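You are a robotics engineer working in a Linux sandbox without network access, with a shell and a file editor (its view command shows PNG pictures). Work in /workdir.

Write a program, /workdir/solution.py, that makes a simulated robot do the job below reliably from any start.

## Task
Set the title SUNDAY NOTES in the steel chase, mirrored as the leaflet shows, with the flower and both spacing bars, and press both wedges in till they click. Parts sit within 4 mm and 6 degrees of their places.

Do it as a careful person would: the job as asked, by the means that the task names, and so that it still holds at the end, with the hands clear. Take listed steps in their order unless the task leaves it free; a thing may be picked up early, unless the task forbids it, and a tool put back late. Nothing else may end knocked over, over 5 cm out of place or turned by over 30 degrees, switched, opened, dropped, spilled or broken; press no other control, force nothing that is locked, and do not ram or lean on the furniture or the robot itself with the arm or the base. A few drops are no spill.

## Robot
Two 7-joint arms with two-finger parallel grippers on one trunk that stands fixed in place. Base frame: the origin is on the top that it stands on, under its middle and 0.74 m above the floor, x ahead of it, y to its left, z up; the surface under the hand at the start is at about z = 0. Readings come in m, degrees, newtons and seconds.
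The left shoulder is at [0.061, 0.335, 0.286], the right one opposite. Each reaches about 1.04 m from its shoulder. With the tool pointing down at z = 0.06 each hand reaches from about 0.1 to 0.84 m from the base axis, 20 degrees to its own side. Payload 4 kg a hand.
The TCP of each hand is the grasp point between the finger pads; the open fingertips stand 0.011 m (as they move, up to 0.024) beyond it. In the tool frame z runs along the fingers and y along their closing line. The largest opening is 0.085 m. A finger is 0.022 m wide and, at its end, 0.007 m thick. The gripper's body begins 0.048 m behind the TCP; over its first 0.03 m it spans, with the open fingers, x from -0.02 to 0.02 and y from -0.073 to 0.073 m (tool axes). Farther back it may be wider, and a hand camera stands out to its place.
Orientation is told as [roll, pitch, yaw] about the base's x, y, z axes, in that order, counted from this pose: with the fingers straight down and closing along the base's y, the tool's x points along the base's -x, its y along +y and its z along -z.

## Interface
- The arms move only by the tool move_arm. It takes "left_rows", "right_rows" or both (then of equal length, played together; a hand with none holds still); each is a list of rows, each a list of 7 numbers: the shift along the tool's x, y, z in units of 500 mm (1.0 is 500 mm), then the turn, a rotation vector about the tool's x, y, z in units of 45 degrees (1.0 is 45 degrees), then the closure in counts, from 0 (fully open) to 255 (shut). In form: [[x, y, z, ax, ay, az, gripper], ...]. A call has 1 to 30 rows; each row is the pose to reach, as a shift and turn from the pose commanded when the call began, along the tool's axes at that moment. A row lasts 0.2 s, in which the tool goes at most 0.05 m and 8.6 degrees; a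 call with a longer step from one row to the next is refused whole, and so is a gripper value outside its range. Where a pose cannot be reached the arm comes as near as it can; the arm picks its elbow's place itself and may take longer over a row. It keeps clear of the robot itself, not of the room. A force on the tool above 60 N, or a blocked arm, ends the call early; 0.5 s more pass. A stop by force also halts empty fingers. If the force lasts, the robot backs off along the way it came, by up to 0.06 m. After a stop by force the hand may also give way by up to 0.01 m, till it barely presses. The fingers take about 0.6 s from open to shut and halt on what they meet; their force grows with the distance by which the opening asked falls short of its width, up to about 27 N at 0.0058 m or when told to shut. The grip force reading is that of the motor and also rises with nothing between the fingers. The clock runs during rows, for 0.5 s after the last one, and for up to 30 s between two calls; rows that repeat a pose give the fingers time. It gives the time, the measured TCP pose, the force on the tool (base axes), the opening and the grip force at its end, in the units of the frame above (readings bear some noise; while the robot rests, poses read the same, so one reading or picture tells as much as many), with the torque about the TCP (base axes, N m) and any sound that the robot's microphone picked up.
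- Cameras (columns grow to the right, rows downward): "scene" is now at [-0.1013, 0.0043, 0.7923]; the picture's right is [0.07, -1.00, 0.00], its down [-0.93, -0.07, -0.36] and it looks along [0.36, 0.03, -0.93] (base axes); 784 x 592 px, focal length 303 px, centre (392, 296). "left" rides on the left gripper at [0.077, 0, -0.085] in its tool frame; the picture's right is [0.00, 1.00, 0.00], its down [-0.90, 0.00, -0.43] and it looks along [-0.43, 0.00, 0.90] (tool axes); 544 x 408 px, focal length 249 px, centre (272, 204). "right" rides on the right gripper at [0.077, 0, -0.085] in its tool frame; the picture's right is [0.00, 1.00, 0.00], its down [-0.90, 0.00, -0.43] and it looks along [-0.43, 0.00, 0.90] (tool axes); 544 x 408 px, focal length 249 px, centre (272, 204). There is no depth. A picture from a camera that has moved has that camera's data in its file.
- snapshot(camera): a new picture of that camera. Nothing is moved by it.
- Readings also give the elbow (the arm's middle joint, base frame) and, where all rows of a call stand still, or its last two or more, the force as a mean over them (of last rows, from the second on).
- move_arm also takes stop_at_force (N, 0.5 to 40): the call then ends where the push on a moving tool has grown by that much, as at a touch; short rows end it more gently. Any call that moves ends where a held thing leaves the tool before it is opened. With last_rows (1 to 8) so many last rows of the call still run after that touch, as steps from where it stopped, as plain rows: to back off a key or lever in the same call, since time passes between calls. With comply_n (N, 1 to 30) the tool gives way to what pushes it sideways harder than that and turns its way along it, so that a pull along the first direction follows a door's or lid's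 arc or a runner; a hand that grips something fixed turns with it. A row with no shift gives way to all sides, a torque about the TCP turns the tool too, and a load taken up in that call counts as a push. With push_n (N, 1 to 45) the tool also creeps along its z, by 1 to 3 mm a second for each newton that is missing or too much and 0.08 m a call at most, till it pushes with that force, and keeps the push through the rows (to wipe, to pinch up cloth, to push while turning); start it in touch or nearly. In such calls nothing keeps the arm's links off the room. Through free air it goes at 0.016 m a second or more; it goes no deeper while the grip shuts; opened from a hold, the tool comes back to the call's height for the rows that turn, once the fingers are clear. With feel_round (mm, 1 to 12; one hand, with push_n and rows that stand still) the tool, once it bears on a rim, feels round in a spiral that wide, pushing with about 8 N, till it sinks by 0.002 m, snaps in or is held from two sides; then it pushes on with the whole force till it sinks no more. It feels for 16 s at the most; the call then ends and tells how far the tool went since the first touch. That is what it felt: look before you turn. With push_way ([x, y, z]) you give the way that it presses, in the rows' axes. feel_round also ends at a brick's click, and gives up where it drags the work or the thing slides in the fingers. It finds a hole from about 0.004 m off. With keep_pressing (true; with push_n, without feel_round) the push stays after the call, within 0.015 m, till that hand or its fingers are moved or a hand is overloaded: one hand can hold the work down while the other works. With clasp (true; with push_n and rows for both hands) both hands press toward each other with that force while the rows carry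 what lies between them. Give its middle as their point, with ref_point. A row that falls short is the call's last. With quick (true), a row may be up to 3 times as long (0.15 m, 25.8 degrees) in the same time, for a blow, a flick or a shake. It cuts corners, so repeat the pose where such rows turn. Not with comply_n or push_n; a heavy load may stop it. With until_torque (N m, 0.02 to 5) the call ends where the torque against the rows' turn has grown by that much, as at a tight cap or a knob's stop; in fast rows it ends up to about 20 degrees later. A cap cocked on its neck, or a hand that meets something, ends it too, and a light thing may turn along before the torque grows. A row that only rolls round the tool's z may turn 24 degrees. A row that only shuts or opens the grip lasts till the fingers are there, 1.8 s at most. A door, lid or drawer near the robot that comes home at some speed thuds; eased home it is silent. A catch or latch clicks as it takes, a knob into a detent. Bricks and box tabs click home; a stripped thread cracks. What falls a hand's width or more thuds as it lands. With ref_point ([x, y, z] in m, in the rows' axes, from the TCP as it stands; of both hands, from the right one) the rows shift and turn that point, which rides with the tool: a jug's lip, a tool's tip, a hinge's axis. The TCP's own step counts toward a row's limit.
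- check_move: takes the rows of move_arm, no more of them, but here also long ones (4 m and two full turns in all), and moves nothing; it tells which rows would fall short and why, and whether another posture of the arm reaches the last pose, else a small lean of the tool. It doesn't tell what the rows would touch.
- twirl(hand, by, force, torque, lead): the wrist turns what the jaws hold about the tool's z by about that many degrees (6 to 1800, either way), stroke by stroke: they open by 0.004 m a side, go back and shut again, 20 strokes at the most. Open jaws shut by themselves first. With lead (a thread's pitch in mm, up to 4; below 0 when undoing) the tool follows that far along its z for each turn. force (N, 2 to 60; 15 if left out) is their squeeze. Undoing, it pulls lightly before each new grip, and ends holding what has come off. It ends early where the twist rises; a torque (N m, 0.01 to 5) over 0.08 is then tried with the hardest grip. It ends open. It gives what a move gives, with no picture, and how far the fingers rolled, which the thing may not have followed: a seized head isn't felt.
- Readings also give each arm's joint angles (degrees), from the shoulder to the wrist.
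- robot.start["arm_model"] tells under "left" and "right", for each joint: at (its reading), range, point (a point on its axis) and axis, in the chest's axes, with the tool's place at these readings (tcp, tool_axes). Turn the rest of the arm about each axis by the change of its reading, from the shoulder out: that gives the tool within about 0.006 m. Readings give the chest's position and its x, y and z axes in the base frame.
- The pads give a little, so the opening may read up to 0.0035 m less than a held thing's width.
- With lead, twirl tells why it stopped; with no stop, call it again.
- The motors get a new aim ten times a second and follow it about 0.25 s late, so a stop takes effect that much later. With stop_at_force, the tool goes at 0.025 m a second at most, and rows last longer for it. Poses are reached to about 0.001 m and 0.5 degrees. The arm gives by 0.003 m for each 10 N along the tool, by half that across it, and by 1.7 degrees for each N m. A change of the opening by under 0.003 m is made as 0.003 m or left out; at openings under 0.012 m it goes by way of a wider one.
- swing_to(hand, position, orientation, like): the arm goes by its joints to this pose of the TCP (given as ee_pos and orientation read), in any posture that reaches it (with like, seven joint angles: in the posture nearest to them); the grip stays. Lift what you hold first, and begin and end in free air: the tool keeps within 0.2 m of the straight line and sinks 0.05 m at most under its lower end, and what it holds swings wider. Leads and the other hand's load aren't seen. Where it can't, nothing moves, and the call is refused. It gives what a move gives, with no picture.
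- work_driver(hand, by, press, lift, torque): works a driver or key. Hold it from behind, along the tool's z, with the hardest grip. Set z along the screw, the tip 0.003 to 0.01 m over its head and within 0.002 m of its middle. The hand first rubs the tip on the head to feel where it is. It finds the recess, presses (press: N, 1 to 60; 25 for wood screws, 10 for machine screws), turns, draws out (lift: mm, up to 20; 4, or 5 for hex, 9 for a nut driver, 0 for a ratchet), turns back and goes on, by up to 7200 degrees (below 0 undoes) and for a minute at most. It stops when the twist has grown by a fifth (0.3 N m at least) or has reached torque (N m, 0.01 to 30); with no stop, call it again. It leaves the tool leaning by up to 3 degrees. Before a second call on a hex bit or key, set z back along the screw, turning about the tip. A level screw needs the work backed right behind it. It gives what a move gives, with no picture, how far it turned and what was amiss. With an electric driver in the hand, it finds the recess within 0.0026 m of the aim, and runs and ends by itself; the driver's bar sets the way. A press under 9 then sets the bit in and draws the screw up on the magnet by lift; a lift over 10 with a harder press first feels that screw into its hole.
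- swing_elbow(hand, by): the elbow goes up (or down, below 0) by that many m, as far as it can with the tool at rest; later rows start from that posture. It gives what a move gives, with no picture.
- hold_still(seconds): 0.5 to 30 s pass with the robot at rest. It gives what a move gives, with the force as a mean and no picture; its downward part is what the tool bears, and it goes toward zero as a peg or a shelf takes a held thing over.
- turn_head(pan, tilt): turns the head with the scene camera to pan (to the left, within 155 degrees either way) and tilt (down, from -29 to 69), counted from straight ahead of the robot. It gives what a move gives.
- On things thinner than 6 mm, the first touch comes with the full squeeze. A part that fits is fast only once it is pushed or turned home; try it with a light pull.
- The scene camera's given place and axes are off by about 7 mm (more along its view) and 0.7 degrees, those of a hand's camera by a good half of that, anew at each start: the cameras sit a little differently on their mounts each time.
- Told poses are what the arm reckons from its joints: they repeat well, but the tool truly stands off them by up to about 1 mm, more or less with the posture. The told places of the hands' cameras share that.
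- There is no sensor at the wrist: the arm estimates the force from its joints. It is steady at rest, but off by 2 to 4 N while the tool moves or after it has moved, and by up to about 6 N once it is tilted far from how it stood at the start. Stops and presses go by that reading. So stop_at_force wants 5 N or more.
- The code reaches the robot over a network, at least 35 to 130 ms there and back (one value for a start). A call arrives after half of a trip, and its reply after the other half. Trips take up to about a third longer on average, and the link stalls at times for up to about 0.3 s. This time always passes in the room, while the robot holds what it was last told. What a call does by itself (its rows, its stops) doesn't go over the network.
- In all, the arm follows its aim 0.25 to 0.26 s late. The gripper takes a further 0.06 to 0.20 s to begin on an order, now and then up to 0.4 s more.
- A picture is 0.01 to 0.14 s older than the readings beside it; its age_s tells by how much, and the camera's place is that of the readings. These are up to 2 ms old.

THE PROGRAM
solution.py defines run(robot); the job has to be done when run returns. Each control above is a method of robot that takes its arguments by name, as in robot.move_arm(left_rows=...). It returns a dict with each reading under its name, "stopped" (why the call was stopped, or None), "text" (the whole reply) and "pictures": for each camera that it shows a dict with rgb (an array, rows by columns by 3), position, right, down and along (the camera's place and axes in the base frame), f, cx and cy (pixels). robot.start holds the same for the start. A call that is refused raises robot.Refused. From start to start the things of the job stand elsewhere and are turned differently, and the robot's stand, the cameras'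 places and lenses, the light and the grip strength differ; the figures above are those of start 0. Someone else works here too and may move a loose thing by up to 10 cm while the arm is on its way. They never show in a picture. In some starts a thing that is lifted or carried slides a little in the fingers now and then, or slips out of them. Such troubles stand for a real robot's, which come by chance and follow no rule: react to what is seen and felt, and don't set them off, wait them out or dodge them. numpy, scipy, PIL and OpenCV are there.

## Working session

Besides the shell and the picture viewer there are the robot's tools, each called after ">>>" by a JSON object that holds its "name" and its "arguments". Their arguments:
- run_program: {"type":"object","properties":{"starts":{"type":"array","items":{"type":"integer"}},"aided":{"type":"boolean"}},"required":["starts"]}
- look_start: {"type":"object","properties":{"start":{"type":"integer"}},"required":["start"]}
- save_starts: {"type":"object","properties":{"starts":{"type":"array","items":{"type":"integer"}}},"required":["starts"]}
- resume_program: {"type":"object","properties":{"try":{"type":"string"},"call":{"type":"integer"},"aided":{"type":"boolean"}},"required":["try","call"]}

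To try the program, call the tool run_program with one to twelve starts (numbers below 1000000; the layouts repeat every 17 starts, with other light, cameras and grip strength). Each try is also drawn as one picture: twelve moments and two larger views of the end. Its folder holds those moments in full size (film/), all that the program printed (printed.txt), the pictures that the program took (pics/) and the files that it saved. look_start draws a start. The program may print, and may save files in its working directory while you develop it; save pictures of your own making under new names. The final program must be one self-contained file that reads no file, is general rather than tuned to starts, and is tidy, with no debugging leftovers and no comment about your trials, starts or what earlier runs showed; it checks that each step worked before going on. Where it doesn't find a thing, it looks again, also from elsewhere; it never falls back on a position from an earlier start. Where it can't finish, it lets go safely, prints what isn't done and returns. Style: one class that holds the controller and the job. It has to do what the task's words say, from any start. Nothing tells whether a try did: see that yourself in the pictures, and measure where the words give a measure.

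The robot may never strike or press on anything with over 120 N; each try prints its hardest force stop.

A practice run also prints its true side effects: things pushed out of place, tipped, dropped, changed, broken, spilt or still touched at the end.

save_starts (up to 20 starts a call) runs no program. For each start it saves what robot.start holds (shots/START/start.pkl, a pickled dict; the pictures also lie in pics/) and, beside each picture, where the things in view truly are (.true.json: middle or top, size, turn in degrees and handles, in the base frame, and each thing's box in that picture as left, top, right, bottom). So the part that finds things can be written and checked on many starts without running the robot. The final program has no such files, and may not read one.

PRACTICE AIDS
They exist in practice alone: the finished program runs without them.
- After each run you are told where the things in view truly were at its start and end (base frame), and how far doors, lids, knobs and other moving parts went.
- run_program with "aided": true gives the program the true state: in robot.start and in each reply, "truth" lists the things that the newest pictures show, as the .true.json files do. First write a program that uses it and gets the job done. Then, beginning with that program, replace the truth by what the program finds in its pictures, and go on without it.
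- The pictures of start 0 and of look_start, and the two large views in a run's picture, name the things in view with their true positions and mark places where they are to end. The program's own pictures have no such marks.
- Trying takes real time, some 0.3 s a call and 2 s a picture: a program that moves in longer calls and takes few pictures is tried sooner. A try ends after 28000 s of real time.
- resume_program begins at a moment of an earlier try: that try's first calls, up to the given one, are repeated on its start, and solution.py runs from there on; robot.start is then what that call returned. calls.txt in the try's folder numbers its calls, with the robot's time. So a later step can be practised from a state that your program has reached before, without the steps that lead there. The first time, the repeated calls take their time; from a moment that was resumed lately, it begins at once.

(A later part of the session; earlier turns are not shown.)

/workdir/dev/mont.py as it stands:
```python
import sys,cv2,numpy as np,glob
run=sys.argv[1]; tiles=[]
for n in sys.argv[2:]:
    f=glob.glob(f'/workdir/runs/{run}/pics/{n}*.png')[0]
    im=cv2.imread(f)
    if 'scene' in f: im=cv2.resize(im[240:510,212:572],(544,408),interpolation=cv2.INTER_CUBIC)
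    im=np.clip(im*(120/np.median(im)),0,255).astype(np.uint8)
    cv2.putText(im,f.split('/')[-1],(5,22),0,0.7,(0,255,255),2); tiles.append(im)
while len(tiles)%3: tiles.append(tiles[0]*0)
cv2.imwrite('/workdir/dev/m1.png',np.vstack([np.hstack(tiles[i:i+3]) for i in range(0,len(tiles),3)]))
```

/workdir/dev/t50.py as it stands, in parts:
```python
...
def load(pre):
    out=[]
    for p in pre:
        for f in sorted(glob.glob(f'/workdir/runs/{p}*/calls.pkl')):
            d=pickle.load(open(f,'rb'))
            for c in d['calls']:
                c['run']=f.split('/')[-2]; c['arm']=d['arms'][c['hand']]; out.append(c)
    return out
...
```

>>> {"name": "run_program", "arguments": {"starts": [50001,50002,50003,50004,50005,50006,50007,50008,50009,50010,50011,50012]}}

```text
start 50001: the program ran to its end; ended at 725 s after 496 calls; force stops 0; side effects: none; picture: runs/080_start50001/film.png
truly, at the start (base frame, m): letter s block middle [0.04, 0.109, 0.012], turned 32.0 degrees; letter u block middle [0.552, -0.065, 0.012], turned -77.0 degrees; letter n block middle [0.204, 0.02, 0.017], turned -73.0 degrees; letter d block middle [0.912, 0.028, 0.014], turned -61.0 degrees; letter a block middle [0.728, -0.07, 0.012], turned -80.0 degrees; letter y block middle [0.186, -0.068, 0.012], turned 46.0 degrees; spacing bar middle [0.658, 0.248, 0.007], turned 170.0 degrees; letter n block middle [0.813, 0.024, 0.017], turned -166.0 degrees; letter o block middle [0.361, -0.12, 0.012], turned 91.0 degrees; letter t block middle [0.545, -0.147, 0.012], turned 17.0 degrees; letter e block middle [0.745, 0.094, 0.017], turned -132.0 degrees; letter s block middle [0.87, -0.111, 0.012], turned -97.0 degrees; flower block middle [0.106,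 0.025, 0.015], turned 114.0 degrees; spacing bar middle [0.359, -0.066, 0.007], turned 5.0 degrees; locking wedge middle [0.198, -0.131, 0.009], turned -134.0 degrees; locking wedge middle [0.616, 0.166, 0.009], turned -36.0 degrees
truly, at the end (base frame, m): letter s block middle [0.432, 0.01, 0.016], turned -180.0 degrees; letter u block middle [0.453, 0.01, 0.016], turned -180.0 degrees; letter n block middle [0.477, 0.01, 0.016], turned 180.0 degrees; letter d block middle [0.5, 0.01, 0.016], turned 180.0 degrees; letter a block middle [0.523, 0.01, 0.016], turned 180.0 degrees; letter y block middle [0.546, 0.01, 0.016], turned 180.0 degrees; spacing bar middle [0.5, 0.086, 0.011], turned 180.0 degrees; letter n block middle [0.436, 0.061, 0.016], turned 180.0 degrees; letter o block middle [0.46, 0.061, 0.016], turned 180.0 degrees; letter t block middle [0.482, 0.061, 0.016], turned 180.0 degrees; letter e block middle [0.504, 0.06, 0.016], turned 180.0 degrees; letter s block middle [0.523, 0.06, 0.016], turned 180.0 degrees; flower block middle [0.545, 0.06, 0.016], turned 0.0 degrees; spacing bar middle [0.5, 0.035, 0.011], turned 0.0 degrees; locking wedge middle [0.568, 0.061, 0.021], turned 180.0 degrees; locking wedge middle [0.568, 0.011, 0.021], turned 1.0 degrees
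The title is set, and both wedges have clicked.

start 50002: the program ran to its end; ended at 931 s after 648 calls; force stops 1, the hardest at 60 N; side effects: none; picture: runs/080_start50002/film.png
truly, at the start (base frame, m): letter s block middle [0.304, -0.089, 0.012], turned -135.0 degrees; letter u block middle [0.911, -0.065, 0.012], turned 60.0 degrees; letter n block middle [0.578, 0.047, 0.016], turned 98.0 degrees; letter d block middle [0.709, 0.169, 0.012], turned -137.0 degrees; letter a block middle [0.646, 0.162, 0.012], turned 92.0 degrees; letter y block middle [0.503, -0.093, 0.012], turned 108.0 degrees; spacing bar middle [0.907, -0.127, 0.007], turned -174.0 degrees; letter n block middle [0.727, 0.292, 0.012], turned -43.0 degrees; letter o block middle [0.451, -0.08, 0.012], turned -161.0 degrees; letter t block middle [0.436, 0.236, 0.012], turned 148.0 degrees; letter e block middle [0.893, 0.021, 0.017], turned 109.0 degrees; letter s block middle [1.016, 0.064, 0.012], turned 89.0 degrees; flower block middle [0.248, 0.12, 0.017], turned 37.0 degrees; spacing bar middle [0.163, -0.073, 0.007], turned 58.0 degrees; locking wedge middle [0.366, -0.143, 0.009], turned 128.0 degrees; locking wedge middle [0.65, -0.083, 0.009], turned 99.0 degrees
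truly, at the end (base frame, m): letter s block middle [0.532, 0.01, 0.016], turned 180.0 degrees; letter u block middle [0.553, 0.01, 0.016], turned 180.0 degrees; letter n block middle [0.577, 0.01, 0.016], turned 180.0 degrees; letter d block middle [0.601, 0.01, 0.016], turned -180.0 degrees; letter a block middle [0.624, 0.01, 0.016], turned -180.0 degrees; letter y block middle [0.647, 0.01, 0.016], turned -180.0 degrees; spacing bar middle [0.6, 0.035, 0.011], turned 0.0 degrees; letter n block middle [0.537, 0.06, 0.016], turned -180.0 degrees; letter o block middle [0.56, 0.06, 0.016], turned -180.0 degrees; letter t block middle [0.583, 0.06, 0.016], turned -180.0 degrees; letter e block middle [0.604, 0.06, 0.016], turned -180.0 degrees; letter s block middle [0.623, 0.061, 0.016], turned -180.0 degrees; flower block middle [0.646, 0.061, 0.016], turned 0.0 degrees; spacing bar middle [0.6, 0.086, 0.011], turned 180.0 degrees; locking wedge middle [0.668, 0.061, 0.021], turned -180.0 degrees; locking wedge middle [0.668, 0.011, 0.021], turned -180.0 degrees
Trouble: stopped in row 2 (left hand): the force on the tool passed its limit at 60 N (the readings are from after the stop); the commanded pose is now the measured one
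The title is set, and both wedges have clicked.

start 50003: the program ran to its end; ended at 1010 s after 668 calls; force stops 0; side effects: none; picture: runs/080_start50003/film.png
truly, at the start (base frame, m): letter s block middle [0.137, 0.055, 0.012], turned -140.0 degrees; letter u block middle [0.194, 0.253, 0.012], turned 152.0 degrees; letter n block middle [0.169, -0.21, 0.012], turned -96.0 degrees; letter y block middle [0.579, -0.15, 0.012], turned 9.0 degrees; spacing bar middle [0.521, 0.447, 0.007], turned -129.0 degrees; letter n block middle [0.262, 0.358, 0.017], turned 108.0 degrees; letter o block middle [0.318, -0.135, 0.017], turned -45.0 degrees; letter t block middle [0.136, 0.123, 0.012], turned 155.0 degrees; letter e block middle [0.299, 0.159, 0.016], turned 113.0 degrees; letter s block middle [0.186, 0.317, 0.012], turned 63.0 degrees; flower block middle [0.152, -0.125, 0.012], turned -64.0 degrees; spacing bar middle [0.433, -0.255, 0.007], turned -114.0 degrees; locking wedge middle [0.429, 0.101, 0.009], turned -176.0 degrees; locking wedge middle [0.405, 0.212, 0.009], turned 96.0 degrees; leaflet middle [0.609, 0.115, 0.133], turned -103.0 degrees; type board middle [0.305, 0.425, 0.003], turned -90.0 degrees
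truly, at the end (base frame, m): letter s block middle [0.29, 0.172, 0.016], turned -90.0 degrees; letter u block middle [0.34, 0.103, 0.016], turned -90.0 degrees; letter n block middle [0.289, 0.085, 0.016], turned -90.0 degrees; letter d block middle [0.34, 0.151, 0.016], turned -90.0 degrees; letter a block middle [0.34, 0.173, 0.016], turned -90.0 degrees; letter y block middle [0.34, 0.196, 0.016], turned -90.0 degrees; spacing bar middle [0.264, 0.15, 0.011], turned 90.0 degrees; letter n block middle [0.34, 0.127, 0.016], turned -90.0 degrees; letter o block middle [0.289, 0.109, 0.016], turned -90.0 degrees; letter t block middle [0.29, 0.132, 0.016], turned -90.0 degrees; letter e block middle [0.29, 0.153, 0.016], turned -90.0 degrees; letter s block middle [0.34, 0.082, 0.016], turned -90.0 degrees; flower block middle [0.29, 0.195, 0.016], turned -90.0 degrees; spacing bar middle [0.315, 0.15, 0.011], turned -90.0 degrees; locking wedge middle [0.289, 0.218, 0.021], turned -90.0 degrees; locking wedge middle [0.339, 0.218, 0.021], turned 90.0 degrees
Trouble: the bar is not in the left hand
The title is set, and both wedges have clicked.

start 50004: the program ran to its end; ended at 873 s after 572 calls; force stops 0; side effects: none; picture: runs/080_start50004/film.png
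truly, at the start (base frame, m): letter s block middle [0.215, -0.091, 0.012], turned 85.0 degrees; letter u block middle [0.484, -0.053, 0.012], turned -82.0 degrees; letter n block middle [0.038, 0.13, 0.012], turned 36.0 degrees; letter d block middle [0.712, 0.233, 0.012], turned 7.0 degrees; letter a block middle [0.944, 0.031, 0.012], turned 152.0 degrees; letter y block middle [0.221, -0.143, 0.012], turned -95.0 degrees; spacing bar middle [0.843, -0.178, 0.007], turned -61.0 degrees; letter n block middle [0.668, -0.085, 0.015], turned -148.0 degrees; letter o block middle [0.101, -0.071, 0.012], turned -64.0 degrees; letter t block middle [0.537, 0.022, 0.016], turned 37.0 degrees; letter e block middle [0.719, 0.083, 0.017], turned 111.0 degrees; letter s block middle [0.776, 0.046, 0.017], turned 112.0 degrees; flower block middle [0.252, 0.207, 0.012], turned -111.0 degrees; spacing bar middle [0.374, -0.067, 0.007], turned 72.0 degrees; locking wedge middle [0.567, -0.097, 0.009], turned -56.0 degrees; locking wedge middle [0.471, 0.21, 0.009], turned 122.0 degrees
truly, at the end (base frame, m): letter s block middle [0.432, 0.01, 0.016], turned 180.0 degrees; letter u block middle [0.453, 0.01, 0.016], turned 180.0 degrees; letter n block middle [0.436, 0.06, 0.016], turned 180.0 degrees; letter d block middle [0.5, 0.01, 0.016], turned 180.0 degrees; letter a block middle [0.523, 0.01, 0.016], turned 180.0 degrees; letter y block middle [0.546, 0.01, 0.016], turned 180.0 degrees; spacing bar middle [0.5, 0.035, 0.011], turned 180.0 degrees; letter n block middle [0.477, 0.01, 0.016], turned 180.0 degrees; letter o block middle [0.46, 0.06, 0.016], turned 180.0 degrees; letter t block middle [0.483, 0.06, 0.016], turned 180.0 degrees; letter e block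 middle [0.504, 0.06, 0.016], turned 180.0 degrees; letter s block middle [0.523, 0.06, 0.016], turned 180.0 degrees; flower block middle [0.546, 0.06, 0.016], turned 180.0 degrees; spacing bar middle [0.5, 0.085, 0.011], turned 0.0 degrees; locking wedge middle [0.568, 0.011, 0.021], turned 0.0 degrees; locking wedge middle [0.568, 0.061, 0.021], turned -180.0 degrees
Trouble: the bar is not in the left hand
The title is set, and both wedges have clicked.

start 50005: the program ran to its end; ended at 825 s after 540 calls; force stops 0; side effects: none; picture: runs/080_start50005/film.png
truly, at the start (base frame, m): letter s block middle [0.164, -0.047, 0.012], turned 82.0 degrees; letter u block middle [0.429, 0.102, 0.012], turned 83.0 degrees; letter n block middle [0.25, 0.004, 0.016], turned -22.0 degrees; letter d block middle [0.223, 0.487, 0.015], turned -77.0 degrees; letter a block middle [0.325, 0.176, 0.012], turned -96.0 degrees; letter y block middle [0.464, -0.067, 0.012], turned -25.0 degrees; spacing bar middle [0.525, 0.368, 0.007], turned 125.0 degrees; letter n block middle [0.312, 0.279, 0.015], turned -136.0 degrees; letter o block middle [0.403, -0.105, 0.012], turned 42.0 degrees; letter t block middle [0.387, -0.049, 0.012], turned -28.0 degrees; letter e block middle [0.423, 0.173, 0.012], turned -133.0 degrees; letter s block middle [0.161, 0.326, 0.015], turned 168.0 degrees; flower block middle [0.101, -0.115, 0.012], turned -137.0 degrees; spacing bar middle [0.449, -0.256, 0.007], turned 114.0 degrees; locking wedge middle [0.371, 0.038, 0.009], turned 18.0 degrees; locking wedge middle [0.103, 0.065, 0.009], turned 41.0 degrees
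truly, at the end (base frame, m): letter s block middle [0.29, -0.018, 0.016], turned -90.0 degrees; letter u block middle [0.29, 0.003, 0.016], turned -90.0 degrees; letter n block middle [0.29, 0.027, 0.016], turned -90.0 degrees; letter d block middle [0.29, 0.05, 0.016], turned -90.0 degrees; letter a block middle [0.29, 0.073, 0.016], turned -90.0 degrees; letter y block middle [0.29, 0.096, 0.016], turned -90.0 degrees; spacing bar middle [0.214, 0.05, 0.011], turned 90.0 degrees; letter n block middle [0.239, -0.014, 0.016], turned -90.0 degrees; letter o block middle [0.24, 0.009, 0.016], turned 90.0 degrees; letter t block middle [0.24, 0.032, 0.016], turned -90.0 degrees; letter e block middle [0.24, 0.053, 0.016], turned -90.0 degrees; letter s block middle [0.239, 0.073, 0.016], turned -90.0 degrees; flower block middle [0.239, 0.095, 0.016], turned -90.0 degrees; spacing bar middle [0.265, 0.05, 0.011], turned 90.0 degrees; locking wedge middle [0.289, 0.118, 0.021], turned 90.0 degrees; locking wedge middle [0.239, 0.118, 0.021], turned 90.0 degrees
Trouble: the arm fell short
The title is set, and both wedges have clicked.

start 50006: the program ran to its end; ended at 835 s after 543 calls; force stops 0; side effects: none; picture: runs/080_start50006/film.png
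truly, at the start (base frame, m): letter s block middle [0.238, -0.361, 0.017], turned 5.0 degrees; letter u block middle [0.305, -0.041, 0.016], turned 49.0 degrees; letter n block middle [0.229, -0.189, 0.012], turned -111.0 degrees; letter d block middle [0.196, 0.051, 0.012], turned -126.0 degrees; letter a block middle [0.297, 0.156, 0.017], turned 99.0 degrees; letter y block middle [0.445, -0.19, 0.012], turned 90.0 degrees; spacing bar middle [0.239, 0.366, 0.007], turned -167.0 degrees; letter n block middle [0.476, 0.257, 0.012], turned -86.0 degrees; letter o block middle [0.496, -0.052, 0.012], turned 13.0 degrees; letter t block middle [0.408, -0.09, 0.012], turned -4.0 degrees; letter e block middle [0.44, -0.031, 0.012], turned -126.0 degrees; letter s block middle [0.176, -0.106, 0.012], turned -13.0 degrees; flower block middle [0.497, -0.231, 0.012], turned -59.0 degrees; spacing bar middle [0.539, -0.33, 0.007], turned 135.0 degrees; locking wedge middle [0.114, 0.0, 0.009], turned 26.0 degrees; locking wedge middle [0.452, 0.078, 0.009], turned 179.0 degrees
truly, at the end (base frame, m): letter s block middle [0.29, -0.028, 0.016], turned -90.0 degrees; letter u block middle [0.34, -0.097, 0.016], turned -90.0 degrees; letter n block middle [0.34, -0.073, 0.016], turned -90.0 degrees; letter d block middle [0.34, -0.05, 0.016], turned -90.0 degrees; letter a block middle [0.34, -0.027, 0.016], turned -90.0 degrees; letter y block middle [0.34, -0.004, 0.016], turned -90.0 degrees; spacing bar middle [0.264, -0.05, 0.011], turned 90.0 degrees; letter n block middle [0.29, -0.115, 0.016], turned -90.0 degrees; letter o block middle [0.29, -0.091, 0.016], turned 90.0 degrees; letter t block middle [0.29, -0.068, 0.016], turned -90.0 degrees; letter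 e block middle [0.29, -0.047, 0.016], turned -90.0 degrees; letter s block middle [0.34, -0.118, 0.016], turned -90.0 degrees; flower block middle [0.29, -0.005, 0.016], turned -90.0 degrees; spacing bar middle [0.315, -0.05, 0.011], turned 90.0 degrees; locking wedge middle [0.289, 0.018, 0.021], turned -90.0 degrees; locking wedge middle [0.339, 0.018, 0.021], turned 90.0 degrees
The title is set, and both wedges have clicked.

start 50007: the program ran to its end; ended at 691 s after 492 calls; force stops 0; side effects: none; picture: runs/080_start50007/film.png
truly, at the start (base frame, m): letter s block middle [0.149, -0.142, 0.012], turned -26.0 degrees; letter u block middle [0.118, 0.257, 0.012], turned 32.0 degrees; letter n block middle [0.174, 0.077, 0.012], turned -7.0 degrees; letter d block middle [0.476, 0.138, 0.012], turned 57.0 degrees; letter a block middle [0.39, 0.379, 0.016], turned 138.0 degrees; letter y block middle [0.432, -0.136, 0.012], turned -82.0 degrees; spacing bar middle [0.416, 0.245, 0.007], turned -87.0 degrees; letter n block middle [0.423, 0.102, 0.012], turned 173.0 degrees; letter o block middle [0.294, -0.335, 0.017], turned -89.0 degrees; letter t block middle [0.5, -0.138, 0.012], turned -66.0 degrees; letter e block middle [0.32, 0.357, 0.017], turned 127.0 degrees; letter s block middle [0.354, -0.118, 0.012], turned 36.0 degrees; flower block middle [0.173, -0.015, 0.012], turned 84.0 degrees; spacing bar middle [0.522, -0.267, 0.007], turned 140.0 degrees; locking wedge middle [0.519, 0.277, 0.009], turned -144.0 degrees; locking wedge middle [0.443, 0.019, 0.009], turned -18.0 degrees
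truly, at the end (base frame, m): letter s block middle [0.29, 0.023, 0.016], turned -90.0 degrees; letter u block middle [0.34, -0.047, 0.016], turned -90.0 degrees; letter n block middle [0.34, -0.023, 0.016], turned -90.0 degrees; letter d block middle [0.34, 0.001, 0.016], turned -90.0 degrees; letter a block middle [0.34, 0.023, 0.016], turned -90.0 degrees; letter y block middle [0.34, 0.047, 0.016], turned -90.0 degrees; spacing bar middle [0.315, 0.0, 0.011], turned 90.0 degrees; letter n block middle [0.289, -0.064, 0.016], turned -90.0 degrees; letter o block middle [0.289, -0.041, 0.016], turned 90.0 degrees; letter t block middle [0.289, -0.018, 0.016], turned -90.0 degrees; letter e block middle [0.29, 0.003, 0.016], turned -90.0 degrees; letter s block middle [0.34, -0.068, 0.016], turned -90.0 degrees; flower block middle [0.289, 0.045, 0.016], turned 90.0 degrees; spacing bar middle [0.264, 0.0, 0.011], turned 90.0 degrees; locking wedge middle [0.289, 0.068, 0.021], turned -90.0 degrees; locking wedge middle [0.339, 0.068, 0.021], turned -90.0 degrees
The title is set, and both wedges have clicked.

start 50008: the program ran to its end; ended at 866 s after 585 calls; force stops 0; side effects: none; picture: runs/080_start50008/film.png
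truly, at the start (base frame, m): letter s block middle [0.479, -0.058, 0.012], turned 136.0 degrees; letter u block middle [0.083, 0.205, 0.012], turned -23.0 degrees; letter n block middle [0.026, -0.162, 0.012], turned -42.0 degrees; letter d block middle [0.306, 0.424, 0.017], turned 113.0 degrees; letter a block middle [0.213, 0.38, 0.017], turned 5.0 degrees; letter y block middle [0.189, -0.034, 0.017], turned 87.0 degrees; spacing bar middle [0.26, 0.291, 0.007], turned 178.0 degrees; letter n block middle [0.403, 0.503, 0.012], turned -47.0 degrees; letter o block middle [0.139, 0.025, 0.012], turned 28.0 degrees; letter t block middle [0.24, 0.11, 0.016], turned 167.0 degrees; letter s block middle [0.119, 0.141, 0.012], turned 104.0 degrees; flower block middle [0.403, -0.026, 0.012], turned 2.0 degrees; spacing bar middle [0.33, -0.304, 0.007], turned -9.0 degrees; locking wedge middle [0.385, -0.166, 0.009], turned 31.0 degrees; locking wedge middle [0.076, 0.089, 0.009], turned 9.0 degrees; type board middle [0.255, -0.125, 0.003], turned -90.0 degrees
truly, at the end (base frame, m): letter s block middle [0.24, 0.172, 0.016], turned -90.0 degrees; letter u block middle [0.29, 0.103, 0.016], turned -90.0 degrees; letter n block middle [0.24, 0.085, 0.016], turned -90.0 degrees; letter d block middle [0.29, 0.15, 0.016], turned -90.0 degrees; letter a block middle [0.29, 0.173, 0.016], turned -90.0 degrees; letter y block middle [0.29, 0.196, 0.016], turned -90.0 degrees; spacing bar middle [0.265, 0.15, 0.011], turned -90.0 degrees; letter n block middle [0.29, 0.127, 0.016], turned -90.0 degrees; letter o block middle [0.24, 0.109, 0.016], turned -90.0 degrees; letter t block middle [0.24, 0.132, 0.016], turned -90.0 degrees; letter e block middle [0.24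, 0.153, 0.016], turned -90.0 degrees; letter s block middle [0.29, 0.082, 0.016], turned -90.0 degrees; flower block middle [0.239, 0.195, 0.016], turned 90.0 degrees; spacing bar middle [0.214, 0.15, 0.011], turned 90.0 degrees; locking wedge middle [0.239, 0.218, 0.021], turned 90.0 degrees; locking wedge middle [0.289, 0.218, 0.021], turned 90.0 degrees
The title is set, and both wedges have clicked.

start 50009: the program ran to its end; ended at 791 s after 549 calls; force stops 0; side effects: none; picture: runs/080_start50009/film.png
truly, at the start (base frame, m): letter s block middle [0.582, -0.215, 0.012], turned 176.0 degrees; letter u block middle [0.405, 0.13, 0.012], turned 110.0 degrees; letter n block middle [0.182, -0.341, 0.012], turned -177.0 degrees; letter d block middle [0.188, 0.056, 0.012], turned 139.0 degrees; letter a block middle [0.453, 0.297, 0.012], turned 167.0 degrees; letter y block middle [0.133, -0.221, 0.012], turned 165.0 degrees; spacing bar middle [0.317, 0.495, 0.007], turned -59.0 degrees; letter n block middle [0.273, 0.254, 0.017], turned 66.0 degrees; letter o block middle [0.302, -0.403, 0.012], turned -174.0 degrees; letter t block middle [0.194, -0.039, 0.012], turned -37.0 degrees; letter e block middle [0.316, 0.105, 0.016], turned 131.0 degrees; letter s block middle [0.46, 0.196, 0.012], turned -153.0 degrees; flower block middle [0.381, -0.178, 0.017], turned 136.0 degrees; spacing bar middle [0.423, -0.024, 0.007], turned 123.0 degrees; locking wedge middle [0.485, 0.086, 0.009], turned -171.0 degrees; locking wedge middle [0.349, 0.195, 0.009], turned -176.0 degrees
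truly, at the end (base frame, m): letter s block middle [0.29, 0.073, 0.016], turned -90.0 degrees; letter u block middle [0.34, 0.003, 0.016], turned -90.0 degrees; letter n block middle [0.289, -0.014, 0.016], turned -90.0 degrees; letter d block middle [0.34, 0.05, 0.016], turned -90.0 degrees; letter a block middle [0.34, 0.073, 0.016], turned -90.0 degrees; letter y block middle [0.34, 0.096, 0.016], turned -90.0 degrees; spacing bar middle [0.264, 0.05, 0.011], turned -90.0 degrees; letter n block middle [0.34, 0.027, 0.016], turned -90.0 degrees; letter o block middle [0.289, 0.01, 0.016], turned -90.0 degrees; letter t block middle [0.289, 0.033, 0.016], turned -90.0 degrees; letter e block middle [0.29, 0.054, 0.016], turned -90.0 degrees; letter s block middle [0.34, -0.018, 0.016], turned -90.0 degrees; flower block middle [0.29, 0.095, 0.016], turned -90.0 degrees; spacing bar middle [0.315, 0.05, 0.011], turned 90.0 degrees; locking wedge middle [0.289, 0.118, 0.021], turned -90.0 degrees; locking wedge middle [0.339, 0.118, 0.021], turned -90.0 degrees
The title is set, and both wedges have clicked.

start 50010: the program ran to its end; ended at 746 s after 505 calls; force stops 0; side effects: none; picture: runs/080_start50010/film.png
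truly, at the start (base frame, m): letter s block middle [0.497, 0.116, 0.012], turned 99.0 degrees; letter u block middle [0.136, 0.181, 0.012], turned 37.0 degrees; letter n block middle [0.198, 0.179, 0.012], turned 81.0 degrees; letter d block middle [0.454, 0.279, 0.012], turned -62.0 degrees; letter a block middle [0.408, 0.21, 0.012], turned 75.0 degrees; letter y block middle [0.11, 0.041, 0.012], turned -57.0 degrees; spacing bar middle [0.433, 0.414, 0.007], turned -95.0 degrees; letter n block middle [0.226, 0.52, 0.017], turned -110.0 degrees; letter o block middle [0.166, 0.098, 0.012], turned 46.0 degrees; letter t block middle [0.527, -0.125, 0.012], turned -139.0 degrees; letter s block middle [0.512, 0.416, 0.012], turned 120.0 degrees; flower block middle [0.4, -0.296, 0.012], turned -107.0 degrees; spacing bar middle [0.437, -0.115, 0.007], turned -90.0 degrees; locking wedge middle [0.485, 0.193, 0.009], turned -62.0 degrees; locking wedge middle [0.481, 0.0, 0.009], turned -84.0 degrees; type board middle [0.305, -0.125, 0.003], turned -90.0 degrees
truly, at the end (base frame, m): letter s block middle [0.34, 0.082, 0.016], turned -90.0 degrees; letter u block middle [0.34, 0.103, 0.016], turned -90.0 degrees; letter n block middle [0.34, 0.127, 0.016], turned -90.0 degrees; letter d block middle [0.34, 0.15, 0.016], turned -90.0 degrees; letter a block middle [0.34, 0.173, 0.016], turned -90.0 degrees; letter y block middle [0.34, 0.197, 0.016], turned -90.0 degrees; spacing bar middle [0.264, 0.15, 0.011], turned -90.0 degrees; letter n block middle [0.289, 0.086, 0.016], turned -90.0 degrees; letter o block middle [0.289, 0.11, 0.016], turned 90.0 degrees; letter t block middle [0.289, 0.133, 0.016], turned -90.0 degrees; letter e block middle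 [0.289, 0.154, 0.016], turned -90.0 degrees; letter s block middle [0.289, 0.174, 0.016], turned -90.0 degrees; flower block middle [0.289, 0.196, 0.016], turned 90.0 degrees; spacing bar middle [0.314, 0.15, 0.011], turned -90.0 degrees; locking wedge middle [0.339, 0.218, 0.021], turned -90.0 degrees; locking wedge middle [0.289, 0.218, 0.021], turned -90.0 degrees
The title is set, and both wedges have clicked.

start 50011: the program ran to its end; ended at 896 s after 591 calls; force stops 0; side effects: none; picture: runs/080_start50011/film.png
truly, at the start (base frame, m): letter s block middle [0.548, -0.07, 0.012], turned -100.0 degrees; letter u block middle [0.687, 0.239, 0.012], turned 116.0 degrees; letter n block middle [0.466, 0.001, 0.012], turned 1.0 degrees; letter d block middle [0.652, -0.064, 0.012], turned -75.0 degrees; letter a block middle [0.617, -0.137, 0.012], turned 26.0 degrees; letter y block middle [0.637, 0.048, 0.016], turned -19.0 degrees; spacing bar middle [0.841, 0.291, 0.007], turned 132.0 degrees; letter n block middle [0.964, -0.136, 0.012], turned -29.0 degrees; letter o block middle [0.533, -0.15, 0.012], turned 26.0 degrees; letter t block middle [0.618, 0.171, 0.012], turned -82.0 degrees; letter e block middle [0.579, 0.042, 0.016], turned 29.0 degrees; letter s block middle [0.819, -0.201, 0.012], turned 68.0 degrees; flower block middle [0.224, 0.219, 0.012], turned 14.0 degrees; spacing bar middle [0.34, -0.103, 0.007], turned 35.0 degrees; locking wedge middle [0.455, -0.081, 0.009], turned -91.0 degrees; locking wedge middle [0.713, -0.026, 0.009], turned 151.0 degrees
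truly, at the end (base frame, m): letter s block middle [0.532, 0.01, 0.016], turned -180.0 degrees; letter u block middle [0.553, 0.01, 0.016], turned -180.0 degrees; letter n block middle [0.577, 0.01, 0.016], turned -180.0 degrees; letter d block middle [0.6, 0.01, 0.016], turned -180.0 degrees; letter a block middle [0.623, 0.01, 0.016], turned -180.0 degrees; letter y block middle [0.646, 0.01, 0.016], turned 180.0 degrees; spacing bar middle [0.6, 0.035, 0.011], turned 0.0 degrees; letter n block middle [0.535, 0.06, 0.016], turned 180.0 degrees; letter o block middle [0.559, 0.06, 0.016], turned 180.0 degrees; letter t block middle [0.582, 0.06, 0.016], turned 180.0 degrees; letter e block middle [0.603, 0.06, 0.016], turned 180.0 degrees; letter s block middle [0.622, 0.06, 0.016], turned -180.0 degrees; flower block middle [0.645, 0.06, 0.016], turned 0.0 degrees; spacing bar middle [0.6, 0.086, 0.011], turned 0.0 degrees; locking wedge middle [0.668, 0.061, 0.021], turned -180.0 degrees; locking wedge middle [0.668, 0.011, 0.021], turned -180.0 degrees
The title is set, and both wedges have clicked.

start 50012: the program ran to its end; ended at 834 s after 551 calls; force stops 0; side effects: none; picture: runs/080_start50012/film.png
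truly, at the start (base frame, m): letter s block middle [0.505, -0.277, 0.012], turned 177.0 degrees; letter u block middle [0.242, 0.219, 0.017], turned 102.0 degrees; letter n block middle [0.334, -0.365, 0.017], turned 107.0 degrees; letter d block middle [0.175, 0.223, 0.017], turned -67.0 degrees; letter a block middle [0.223, 0.141, 0.017], turned 39.0 degrees; letter y block middle [0.415, 0.04, 0.012], turned 104.0 degrees; spacing bar middle [0.413, 0.203, 0.007], turned -93.0 degrees; letter n block middle [0.481, 0.198, 0.012], turned -33.0 degrees; letter o block middle [0.217, -0.35, 0.015], turned 105.0 degrees; letter t block middle [0.288, -0.163, 0.015], turned -175.0 degrees; letter e block middle [0.29, -0.022, 0.016], turned 6.0 degrees; letter s block middle [0.461, -0.122, 0.012], turned -70.0 degrees; flower block middle [0.381, -0.206, 0.014], turned 0.0 degrees; spacing bar middle [0.416, -0.332, 0.007], turned 86.0 degrees; locking wedge middle [0.474, 0.104, 0.009], turned -132.0 degrees; locking wedge middle [0.074, -0.188, 0.009], turned -11.0 degrees
truly, at the end (base frame, m): letter s block middle [0.29, -0.028, 0.016], turned -90.0 degrees; letter u block middle [0.34, -0.097, 0.016], turned -90.0 degrees; letter n block middle [0.29, -0.115, 0.016], turned -90.0 degrees; letter d block middle [0.34, -0.05, 0.016], turned -90.0 degrees; letter a block middle [0.34, -0.027, 0.016], turned -90.0 degrees; letter y block middle [0.34, -0.004, 0.016], turned -90.0 degrees; spacing bar middle [0.315, -0.05, 0.011], turned 90.0 degrees; letter n block middle [0.34, -0.073, 0.016], turned -90.0 degrees; letter o block middle [0.29, -0.091, 0.016], turned 90.0 degrees; letter t block middle [0.29, -0.068, 0.016], turned -90.0 degrees; letter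 e block middle [0.29, -0.047, 0.016], turned -90.0 degrees; letter s block middle [0.34, -0.118, 0.016], turned -90.0 degrees; flower block middle [0.29, -0.005, 0.016], turned -90.0 degrees; spacing bar middle [0.264, -0.05, 0.011], turned 90.0 degrees; locking wedge middle [0.339, 0.018, 0.021], turned -90.0 degrees; locking wedge middle [0.289, 0.018, 0.021], turned 90.0 degrees
The title is set, and both wedges have clicked.
```

```bash
cd /workdir/runs/080_start50002 && ls . pics | head -120 | tr '\n' ' ' && grep -n -i "force\|stop" calls.txt | grep -v stop_at_force | head; head -5 calls.txt; cat ../../dev/u81.py | head -40
```

```text
.: calls.txt film film.png pics printed.txt solution.py  pics: 000_left.json 000_left.png 000_right.json 000_right.png 000_scene.json 000_scene.png 004_scene.json 004_scene.png 008_left.json 008_left.png 013_right.json 013_right.png 017_right.json 017_right.png 020_right.json 020_right.png 024_right.json 024_right.png 027_right.json 027_right.png 031_right.json 031_right.png 033_right.json 033_right.png 037_right.json 037_right.png 041_right.json 041_right.png 044_right.json 044_right.png 048_right.json 048_right.png 051_right.json 051_right.png 055_right.json 055_right.png 057_right.json 057_right.png 073_right.json 073_right.png 077_right.json 077_right.png 080_right.json 080_right.png 084_right.json 084_right.png 086_right.json 086_right.png 094_right.json 094_right.png 104_right.json 104_right.png 110_left.json 110_left.png 113_left.json 113_left.png 117_left.json 117_left.png 119_left.json 119_left.png 135_left.json 135_left.png 137_left.json 137_left.png 145_left.json 145_left.png 153_left.json 153_left.png 163_right.json 163_right.png 165_right.json 165_right.png 173_right.json 173_right.png 182_right.json 182_right.png 186_right.json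 186_right.png 188_right.json 188_right.png 196_right.json 196_right.png 205_right.json 205_right.png 211_left.json 211_left.png 214_left.json 214_left.png 221_left.json 221_left.png 230_left.json 230_left.png 233_left.json 233_left.png 235_left.json 235_left.png 243_left.json 243_left.png 251_left.json 251_left.png 254_left.json 254_left.png 261_right.json 261_right.png 263_right.json 263_right.png 278_right.json 278_right.png 280_right.json 280_right.png 289_right.json 1 5.0 s swing_to
2 7.1 s swing_to
3 7.2 s snapshot
4 9.7 s check_move
5 14.4 s move_arm
import sys, os, glob
src=''.join(open(f).read() for f in sorted(glob.glob('/workdir/src/[a-y]_*.py')))
exec(compile(src,'solution.py','exec'))
m=open('/workdir/dev/mock.py').read(); exec(m[m.index('class Mock'):m.index("if __name__")])
o=open('/workdir/dev/offl.py').read(); exec(o[o.index('def plain_views'):])
import pickle, json, time
def shot(s): return pickle.load(open(f'/workdir/shots/{s}/start.pkl','rb'))
np.set_printoptions(suppress=True,linewidth=170,precision=1)
def setup(run,start,T):
    r=Mock(start); d=Typesetter(r); S=shot(start)
    d.scan(S['pictures']['scene'])
    chase,V=plain_views(run,start)
    d.leaflet=T@inv(d.chase)@d.leaflet; d.chase=T
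    for v in V.values(): v.cover=[*d.trunk_boxes(),*gripper_boxes(v.tool,FULL_OPENING)]
    return d,V
def show(p): return '%s%s %s up%s q%.0f'%(p.kind,'' if p.sure else '?',p.pose[:3,3]*1e3,np.round(p.pose[2,:3],1),p.quality)
if __name__=='__main__':
    d,V=setup('076_start860427',860427,shift(0.305,0.15,0)@turn('z',-90)); d.seated=3
    for n in (250,254,264,277,280,284,287,290):
        print(n)
        for p in find_parts(V[n],d.chase,d.room_boxes(),d.seated_parts()):
            if norm(p.pose[:2,3]-(0.25,0.02))<0.07: print('   ',show(p),getattr(p,'fits',None),getattr(p,'merit',None))
```

View /workdir/runs/080_start50002/film.png

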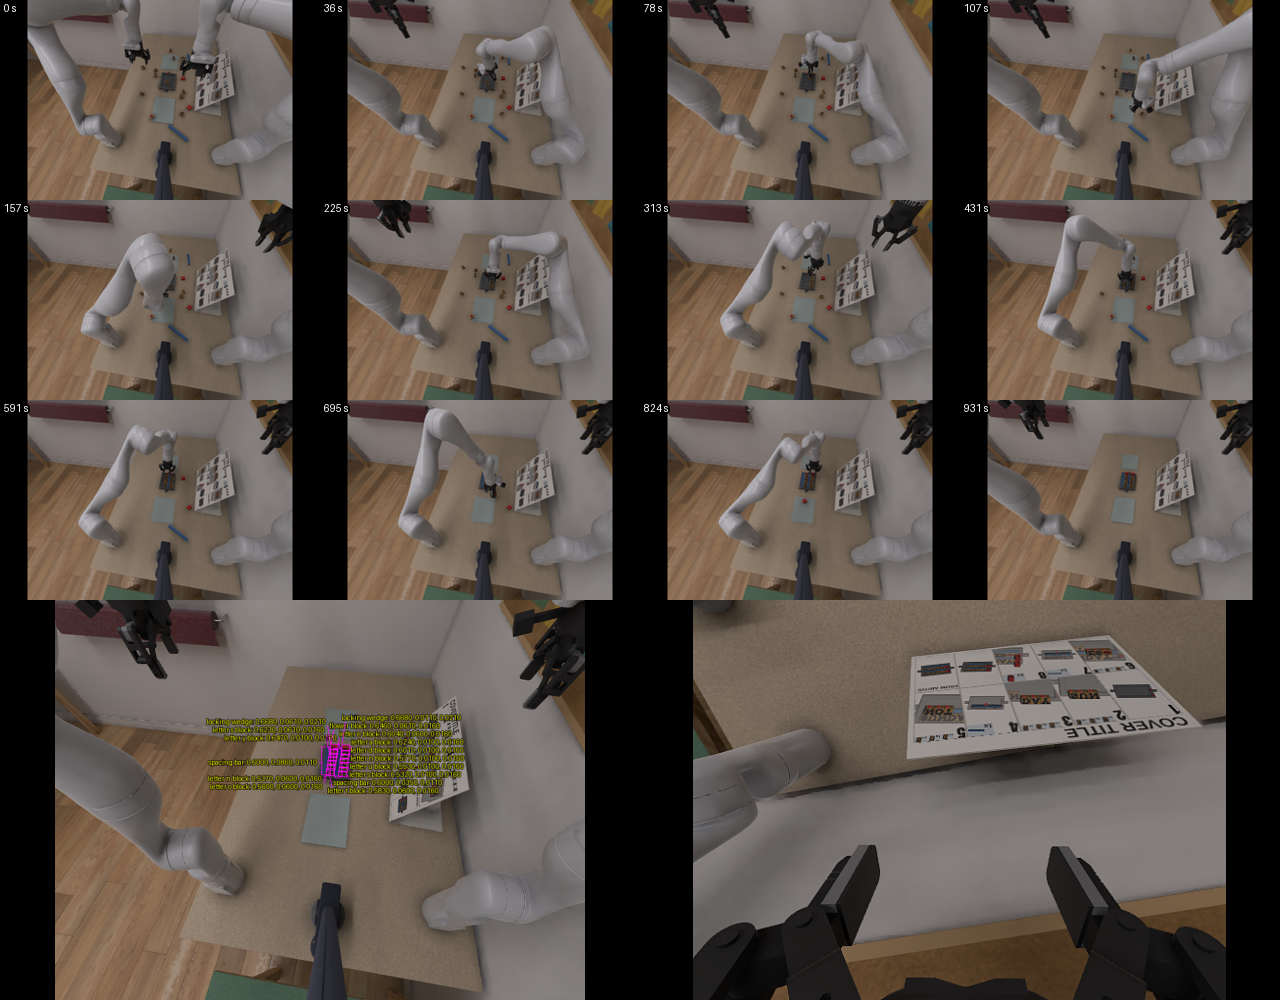

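```bash
cd /workdir/runs/080_start50002 && python - <<'EOF'
import glob,json,numpy as np
C=[l.split() for l in open('calls.txt')]
P={}
for f in sorted(glob.glob('pics/*.json')):
    j=json.load(open(f)); P[f]=j
k=list(P)[5]; print(k,P[k])
S={'swing_to':'W','snapshot':'S','check_move':'c','move_arm':'m','turn_head':'h'}
print(''.join(S[c[3]] for c in C))
snaps=[c for c in C if c[3]=='snapshot']
fs=[f for f in P if not f.startswith('pics/000')]
print(len(snaps),len(fs))
prev=0
for c,f in zip(snaps,fs):
    n=int(c[0]); seq=''.join(S[x[3]] for x in C[prev:n-1]); prev=n
    j=P[f]
    if 'left' in f or 'W' in seq: print(n,c[1],f[5:-5],np.round(j['position'],3),np.round(j['along'],2),seq)
EOF
```

```text
pics/013_right.json {'position': [0.6018, 0.0802, 0.2653], 'right': [1.0, -0.0009, -0.0054], 'down': [0.0016, -0.9018, 0.4321], 'along': [-0.0053, -0.4321, -0.9018], 'f': 249.1, 'cx': 272.0, 'cy': 204.0, 'age_s': 0.041}
WWScmSWcmScmScmScmScmScmSmScmScmScmScmScmScmSmSmmmmcmmmmmcmScmScmScmSmSmmmmcmSmmmmmmmSmWcmScmScmSmSmmmmcmmmmmmcmSmSmmmmcmSmmmmmmmSmWWWWcmSmSmmmmcmSmmmmmmmScmmSmSmmmmcmSmmmmmmmSmWWcmSmSmmmmcmSmmmmmmmScmSmSmmmmcmSmmmmmmmScmSmWWcmSmSmmmmcmmmmmmcmSmSmmmmcmmSmmmmmmmmmmmmScmSmWWcmSmSmmmmcmmSmmmmmmmScmSmSmmmmcmSmmmmmmmScmSmSmmmmcmSmmmmmmmScmSmSmmmmcmmmmmmcmmSmSmmmmcmSmmmmmmmSmWWcmSmSmmmmcmmmmmmcmSmSmmmmcmmSmmmmmmmScmSmSmmmmcmSmmmmmmmScmScmScmScmSmSmmmmcmmSmmmmmmmmmmmmScmScmScmScmScmScmSmSmmmmcmmmmmcmScmScmScmScmSmSmmmmcmmmmmmcmSmSmmmmcmmmcmScmScmScmScmSmSmmmmcmmmmmcmSmSmmmmcmmSmmmmcmmmmmmmcmScmScmScmScmmSmSmmmmcmmmmmcmSmSmmmmcmmSmmmmcmmmmmmmcmSmWW
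124 124
3 7.2 004_scene [-0.088  0.011  0.804] [ 0.52  0.08 -0.85] WW
6 14.4 008_left [0.6   0.013 0.267] [-0.    0.43 -0.9 ] cm
10 23.7 013_right [0.602 0.08  0.265] [-0.01 -0.43 -0.9 ] Wcm
91 135.8 110_left [0.734 0.272 0.183] [-0.22  0.37 -0.9 ] mWcm
94 140.4 113_left [0.875 0.029 0.182] [ 0.07 -0.04 -1.  ] cm
97 145.0 117_left [ 0.816 -0.058  0.196] [ 0.28 -0.17 -0.94] cm
99 146.6 119_left [ 0.872 -0.042  0.175] [ 0.29 -0.17 -0.94] m
113 169.4 135_left [ 0.386 -0.03   0.211] [-0.22  0.37 -0.9 ] mmmmcmmmmmmcm
115 171.6 137_left [ 0.429 -0.023  0.17 ] [-0.22  0.38 -0.9 ] m
122 180.6 145_left [0.635 0.014 0.158] [-0.44 -0.   -0.9 ] mmmmcm
130 188.9 153_left [0.629 0.01  0.176] [-0.41  0.   -0.91] mmmmmmm
138 207.2 163_right [0.501 0.176 0.205] [-0.01 -0.43 -0.9 ] mWWWWcm
182 263.1 211_left [0.606 0.097 0.206] [-0.01  0.43 -0.9 ] mWWcm
184 264.4 214_left [0.648 0.083 0.165] [-0.01  0.43 -0.9 ] m
191 272.9 221_left [0.706 0.013 0.157] [-0.43 -0.   -0.9 ] mmmmcm
199 281.2 230_left [0.7   0.01  0.173] [-0.42  0.   -0.91] mmmmmmm
202 285.2 233_left [ 0.483 -0.165  0.207] [-0.13  0.41 -0.9 ] cm
204 287.1 235_left [ 0.526 -0.167  0.167] [-0.13  0.41 -0.9 ] m
211 295.3 243_left [0.729 0.015 0.158] [-0.43  0.   -0.9 ] mmmmcm
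219 303.8 251_left [0.724 0.01  0.174] [-0.42  0.   -0.91] mmmmmmm
222 308.6 254_left [0.612 0.067 0.195] [-0.22 -0.37 -0.9 ] cm
228 321.7 261_right [ 0.875 -0.172  0.211] [ 0.08  0.01 -1.  ] mWWcm
276 387.8 313_left [0.711 0.365 0.21 ] [ 0.31 -0.3  -0.9 ] mWWcm
278 389.6 315_left [0.671 0.345 0.166] [ 0.31 -0.3  -0.9 ] m
286 401.5 323_left [0.615 0.065 0.16 ] [-0.43 -0.   -0.9 ] mmmmcmm
294 410.5 332_left [0.608 0.06  0.177] [-0.4   0.01 -0.92] mmmmmmm
297 413.7 335_left [ 0.523 -0.097  0.208] [-0.41 -0.14 -0.9 ] cm
299 415.3 337_left [ 0.525 -0.054  0.167] [-0.41 -0.13 -0.9 ] m
306 424.3 344_left [0.643 0.064 0.16 ] [-0.44  0.   -0.9 ] mmmmcm
314 432.5 353_left [0.639 0.059 0.175] [-0.42  0.   -0.91] mmmmmmm
317 435.4 356_left [0.468 0.17  0.209] [-0.37  0.22 -0.9 ] cm
319 437.0 358_left [0.503 0.196 0.168] [-0.37  0.22 -0.9 ] m
326 445.6 365_left [0.666 0.063 0.16 ] [-0.43  0.   -0.9 ] mmmmcm
334 454.1 374_left [0.661 0.059 0.174] [-0.42  0.   -0.91] mmmmmmm
337 459.5 377_left [ 0.786 -0.06   0.171] [ 0.53  0.19 -0.83] cm
339 461.1 379_left [ 0.812 -0.006  0.164] [ 0.54  0.19 -0.82] m
354 485.1 395_left [ 0.387 -0.03   0.213] [-0.21  0.38 -0.9 ] mmmmcmmmmmmcmm
356 487.4 397_left [ 0.43  -0.025  0.172] [-0.21  0.38 -0.9 ] m
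363 496.8 404_left [0.689 0.062 0.16 ] [-0.43  0.01 -0.9 ] mmmmcm
371 505.3 413_left [0.681 0.059 0.176] [-0.4  -0.   -0.91] mmmmmmm
377 518.4 419_left [0.885 0.051 0.17 ] [ 0.55 -0.12 -0.82] mWWcm
379 520.1 421_left [0.933 0.082 0.159] [ 0.55 -0.12 -0.83] m
393 543.5 436_left [ 0.42  -0.089  0.21 ] [-0.    0.43 -0.9 ] mmmmcmmmmmmcm
395 545.9 438_left [ 0.462 -0.104  0.168] [-0.01  0.43 -0.9 ] m
403 556.8 446_left [0.706 0.064 0.162] [-0.43  0.   -0.9 ] mmmmcmm
411 565.6 455_left [0.698 0.06  0.177] [-0.4   0.   -0.92] mmmmmmm
414 570.4 458_left [0.32  0.126 0.212] [-0.34 -0.26 -0.9 ] cm
416 572.8 460_left [0.316 0.156 0.169] [-0.4 -0.2 -0.9] m
423 582.9 467_left [0.727 0.064 0.161] [-0.43  0.   -0.9 ] mmmmcm
431 591.7 476_left [0.722 0.06  0.175] [-0.42  0.   -0.91] mmmmmmm
434 596.9 479_left [0.613 0.024 0.194] [-0.22  0.37 -0.9 ] cm
437 602.4 482_left [0.61  0.027 0.165] [-0.22  0.37 -0.9 ] cm
440 608.3 485_left [ 0.138 -0.074  0.177] [ 0.43  0.   -0.9 ] cm
443 613.8 488_left [ 0.056 -0.167  0.202] [ 0.23  0.36 -0.9 ] cm
445 616.3 490_left [ 0.087 -0.2    0.16 ] [ 0.22  0.37 -0.9 ] m
453 628.0 499_left [0.754 0.093 0.157] [-0.43  0.   -0.9 ] mmmmcmm
466 642.9 512_left [0.742 0.086 0.176] [-0.39  0.   -0.92] mmmmmmmmmmmm
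469 648.1 515_left [0.612 0.024 0.195] [-0.22  0.37 -0.9 ] cm
472 653.5 518_left [0.611 0.027 0.165] [-0.22  0.37 -0.9 ] cm
475 656.8 521_left [ 0.662 -0.106  0.18 ] [-0.22  0.37 -0.9 ] cm
478 659.9 525_left [ 0.61  -0.135  0.17 ] [ 0.05  0.53 -0.85] cm
481 662.5 528_left [ 0.661 -0.045  0.176] [-0.22  0.04 -0.98] cm
484 680.0 531_left [ 0.611 -0.102  0.213] [-0.02  0.18 -0.98] cm
486 682.0 533_left [ 0.656 -0.121  0.178] [-0.03  0.18 -0.98] m
499 699.3 547_left [ 0.459 -0.048  0.178] [-0.    0.43 -0.9 ] mmmmcmmmmmcm
502 702.4 550_left [ 0.402 -0.048  0.168] [ 0.31  0.43 -0.85] cm
505 704.8 553_left [ 0.487 -0.096  0.161] [-0.14  0.68 -0.72] cm
508 707.1 556_left [0.489 0.004 0.175] [-0.17  0.14 -0.98] cm
511 724.0 559_left [ 0.418 -0.183  0.136] [ 0.    0.87 -0.49] cm
513 725.8 561_left [ 0.459 -0.172  0.093] [ 0.    0.87 -0.49] m
527 746.8 576_left [ 0.419 -0.083  0.213] [-0.    0.43 -0.9 ] mmmmcmmmmmmcm
529 748.3 578_left [ 0.459 -0.099  0.171] [ 0.    0.43 -0.9 ] m
540 760.0 589_left [ 0.366 -0.166  0.178] [-0.    0.43 -0.9 ] mmmmcmmmcm
543 763.3 592_left [ 0.308 -0.166  0.17 ] [ 0.31  0.43 -0.85] cm
546 765.7 595_left [ 0.394 -0.216  0.161] [-0.15  0.68 -0.72] cm
549 768.1 598_left [ 0.395 -0.115  0.176] [-0.17  0.14 -0.98] cm
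552 786.2 602_left [ 0.292 -0.15   0.2  ] [ 0.33  0.26 -0.9 ] cm
554 788.2 604_left [ 0.304 -0.192  0.159] [ 0.33  0.27 -0.9 ] m
567 806.7 617_left [ 0.431 -0.094  0.214] [ 0.01  0.43 -0.9 ] mmmmcmmmmmcm
569 808.5 619_left [ 0.469 -0.108  0.172] [ 0.02  0.43 -0.9 ] m
577 819.6 627_left [0.747 0.008 0.162] [-0.43  0.   -0.9 ] mmmmcmm
592 841.3 643_left [0.401 0.068 0.183] [-0.22 -0.37 -0.9 ] mmmmcmmmmmmmcm
595 844.1 646_left [0.451 0.038 0.174] [-0.48 -0.22 -0.85] cm
598 846.5 649_left [0.401 0.124 0.167] [-0.22 -0.66 -0.72] cm
601 848.8 652_left [0.35  0.038 0.18 ] [ 0.07 -0.21 -0.98] cm
605 867.3 656_left [ 0.434 -0.112  0.14 ] [-0.43  0.76 -0.49] cmm
607 869.0 659_left [ 0.463 -0.082  0.098] [-0.43  0.76 -0.49] m
620 888.6 672_left [ 0.322 -0.024  0.218] [ 0.22  0.37 -0.9 ] mmmmcmmmmmcm
622 890.1 674_left [ 0.349 -0.058  0.174] [ 0.22  0.37 -0.9 ] m
630 901.3 682_left [0.747 0.059 0.161] [-0.43  0.01 -0.9 ] mmmmcmm
645 923.8 698_left [0.612 0.067 0.195] [-0.22 -0.37 -0.9 ] mmmmcmmmmmmmcm
```

```bash
cd /workdir && sed -n 513,541p runs/080_start50002/calls.txt | tr '\n' ';'; python dev/mont.py 080_start50002 547 561 576 578 589 604 617 619 627; ls runs/080_start50002/film
```

```text
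513 725.8 s snapshot;514 726.6 s move_arm;515 728.6 s move_arm;516 730.0 s move_arm;517 730.9 s move_arm;518 731.6 s check_move;519 736.1 s move_arm;520 736.9 s move_arm;521 738.3 s move_arm;522 739.8 s move_arm;523 741.4 s move_arm;524 742.4 s move_arm;525 743.4 s check_move;526 746.7 s move_arm;527 746.8 s snapshot;528 748.3 s move_arm;529 748.3 s snapshot;530 749.2 s move_arm;531 751.0 s move_arm;532 752.4 s move_arm;533 753.3 s move_arm;534 753.5 s check_move;535 754.3 s move_arm;536 755.6 s move_arm;537 756.4 s move_arm;538 757.4 s check_move;539 759.9 s move_arm;540 760.0 s snapshot;541 761.0 s check_move;00_0s.png
01_36s.png
02_78s.png
03_107s.png
04_157s.png
05_225s.png
06_313s.png
07_431s.png
08_591s.png
09_695s.png
10_824s.png
11_931s.png
```

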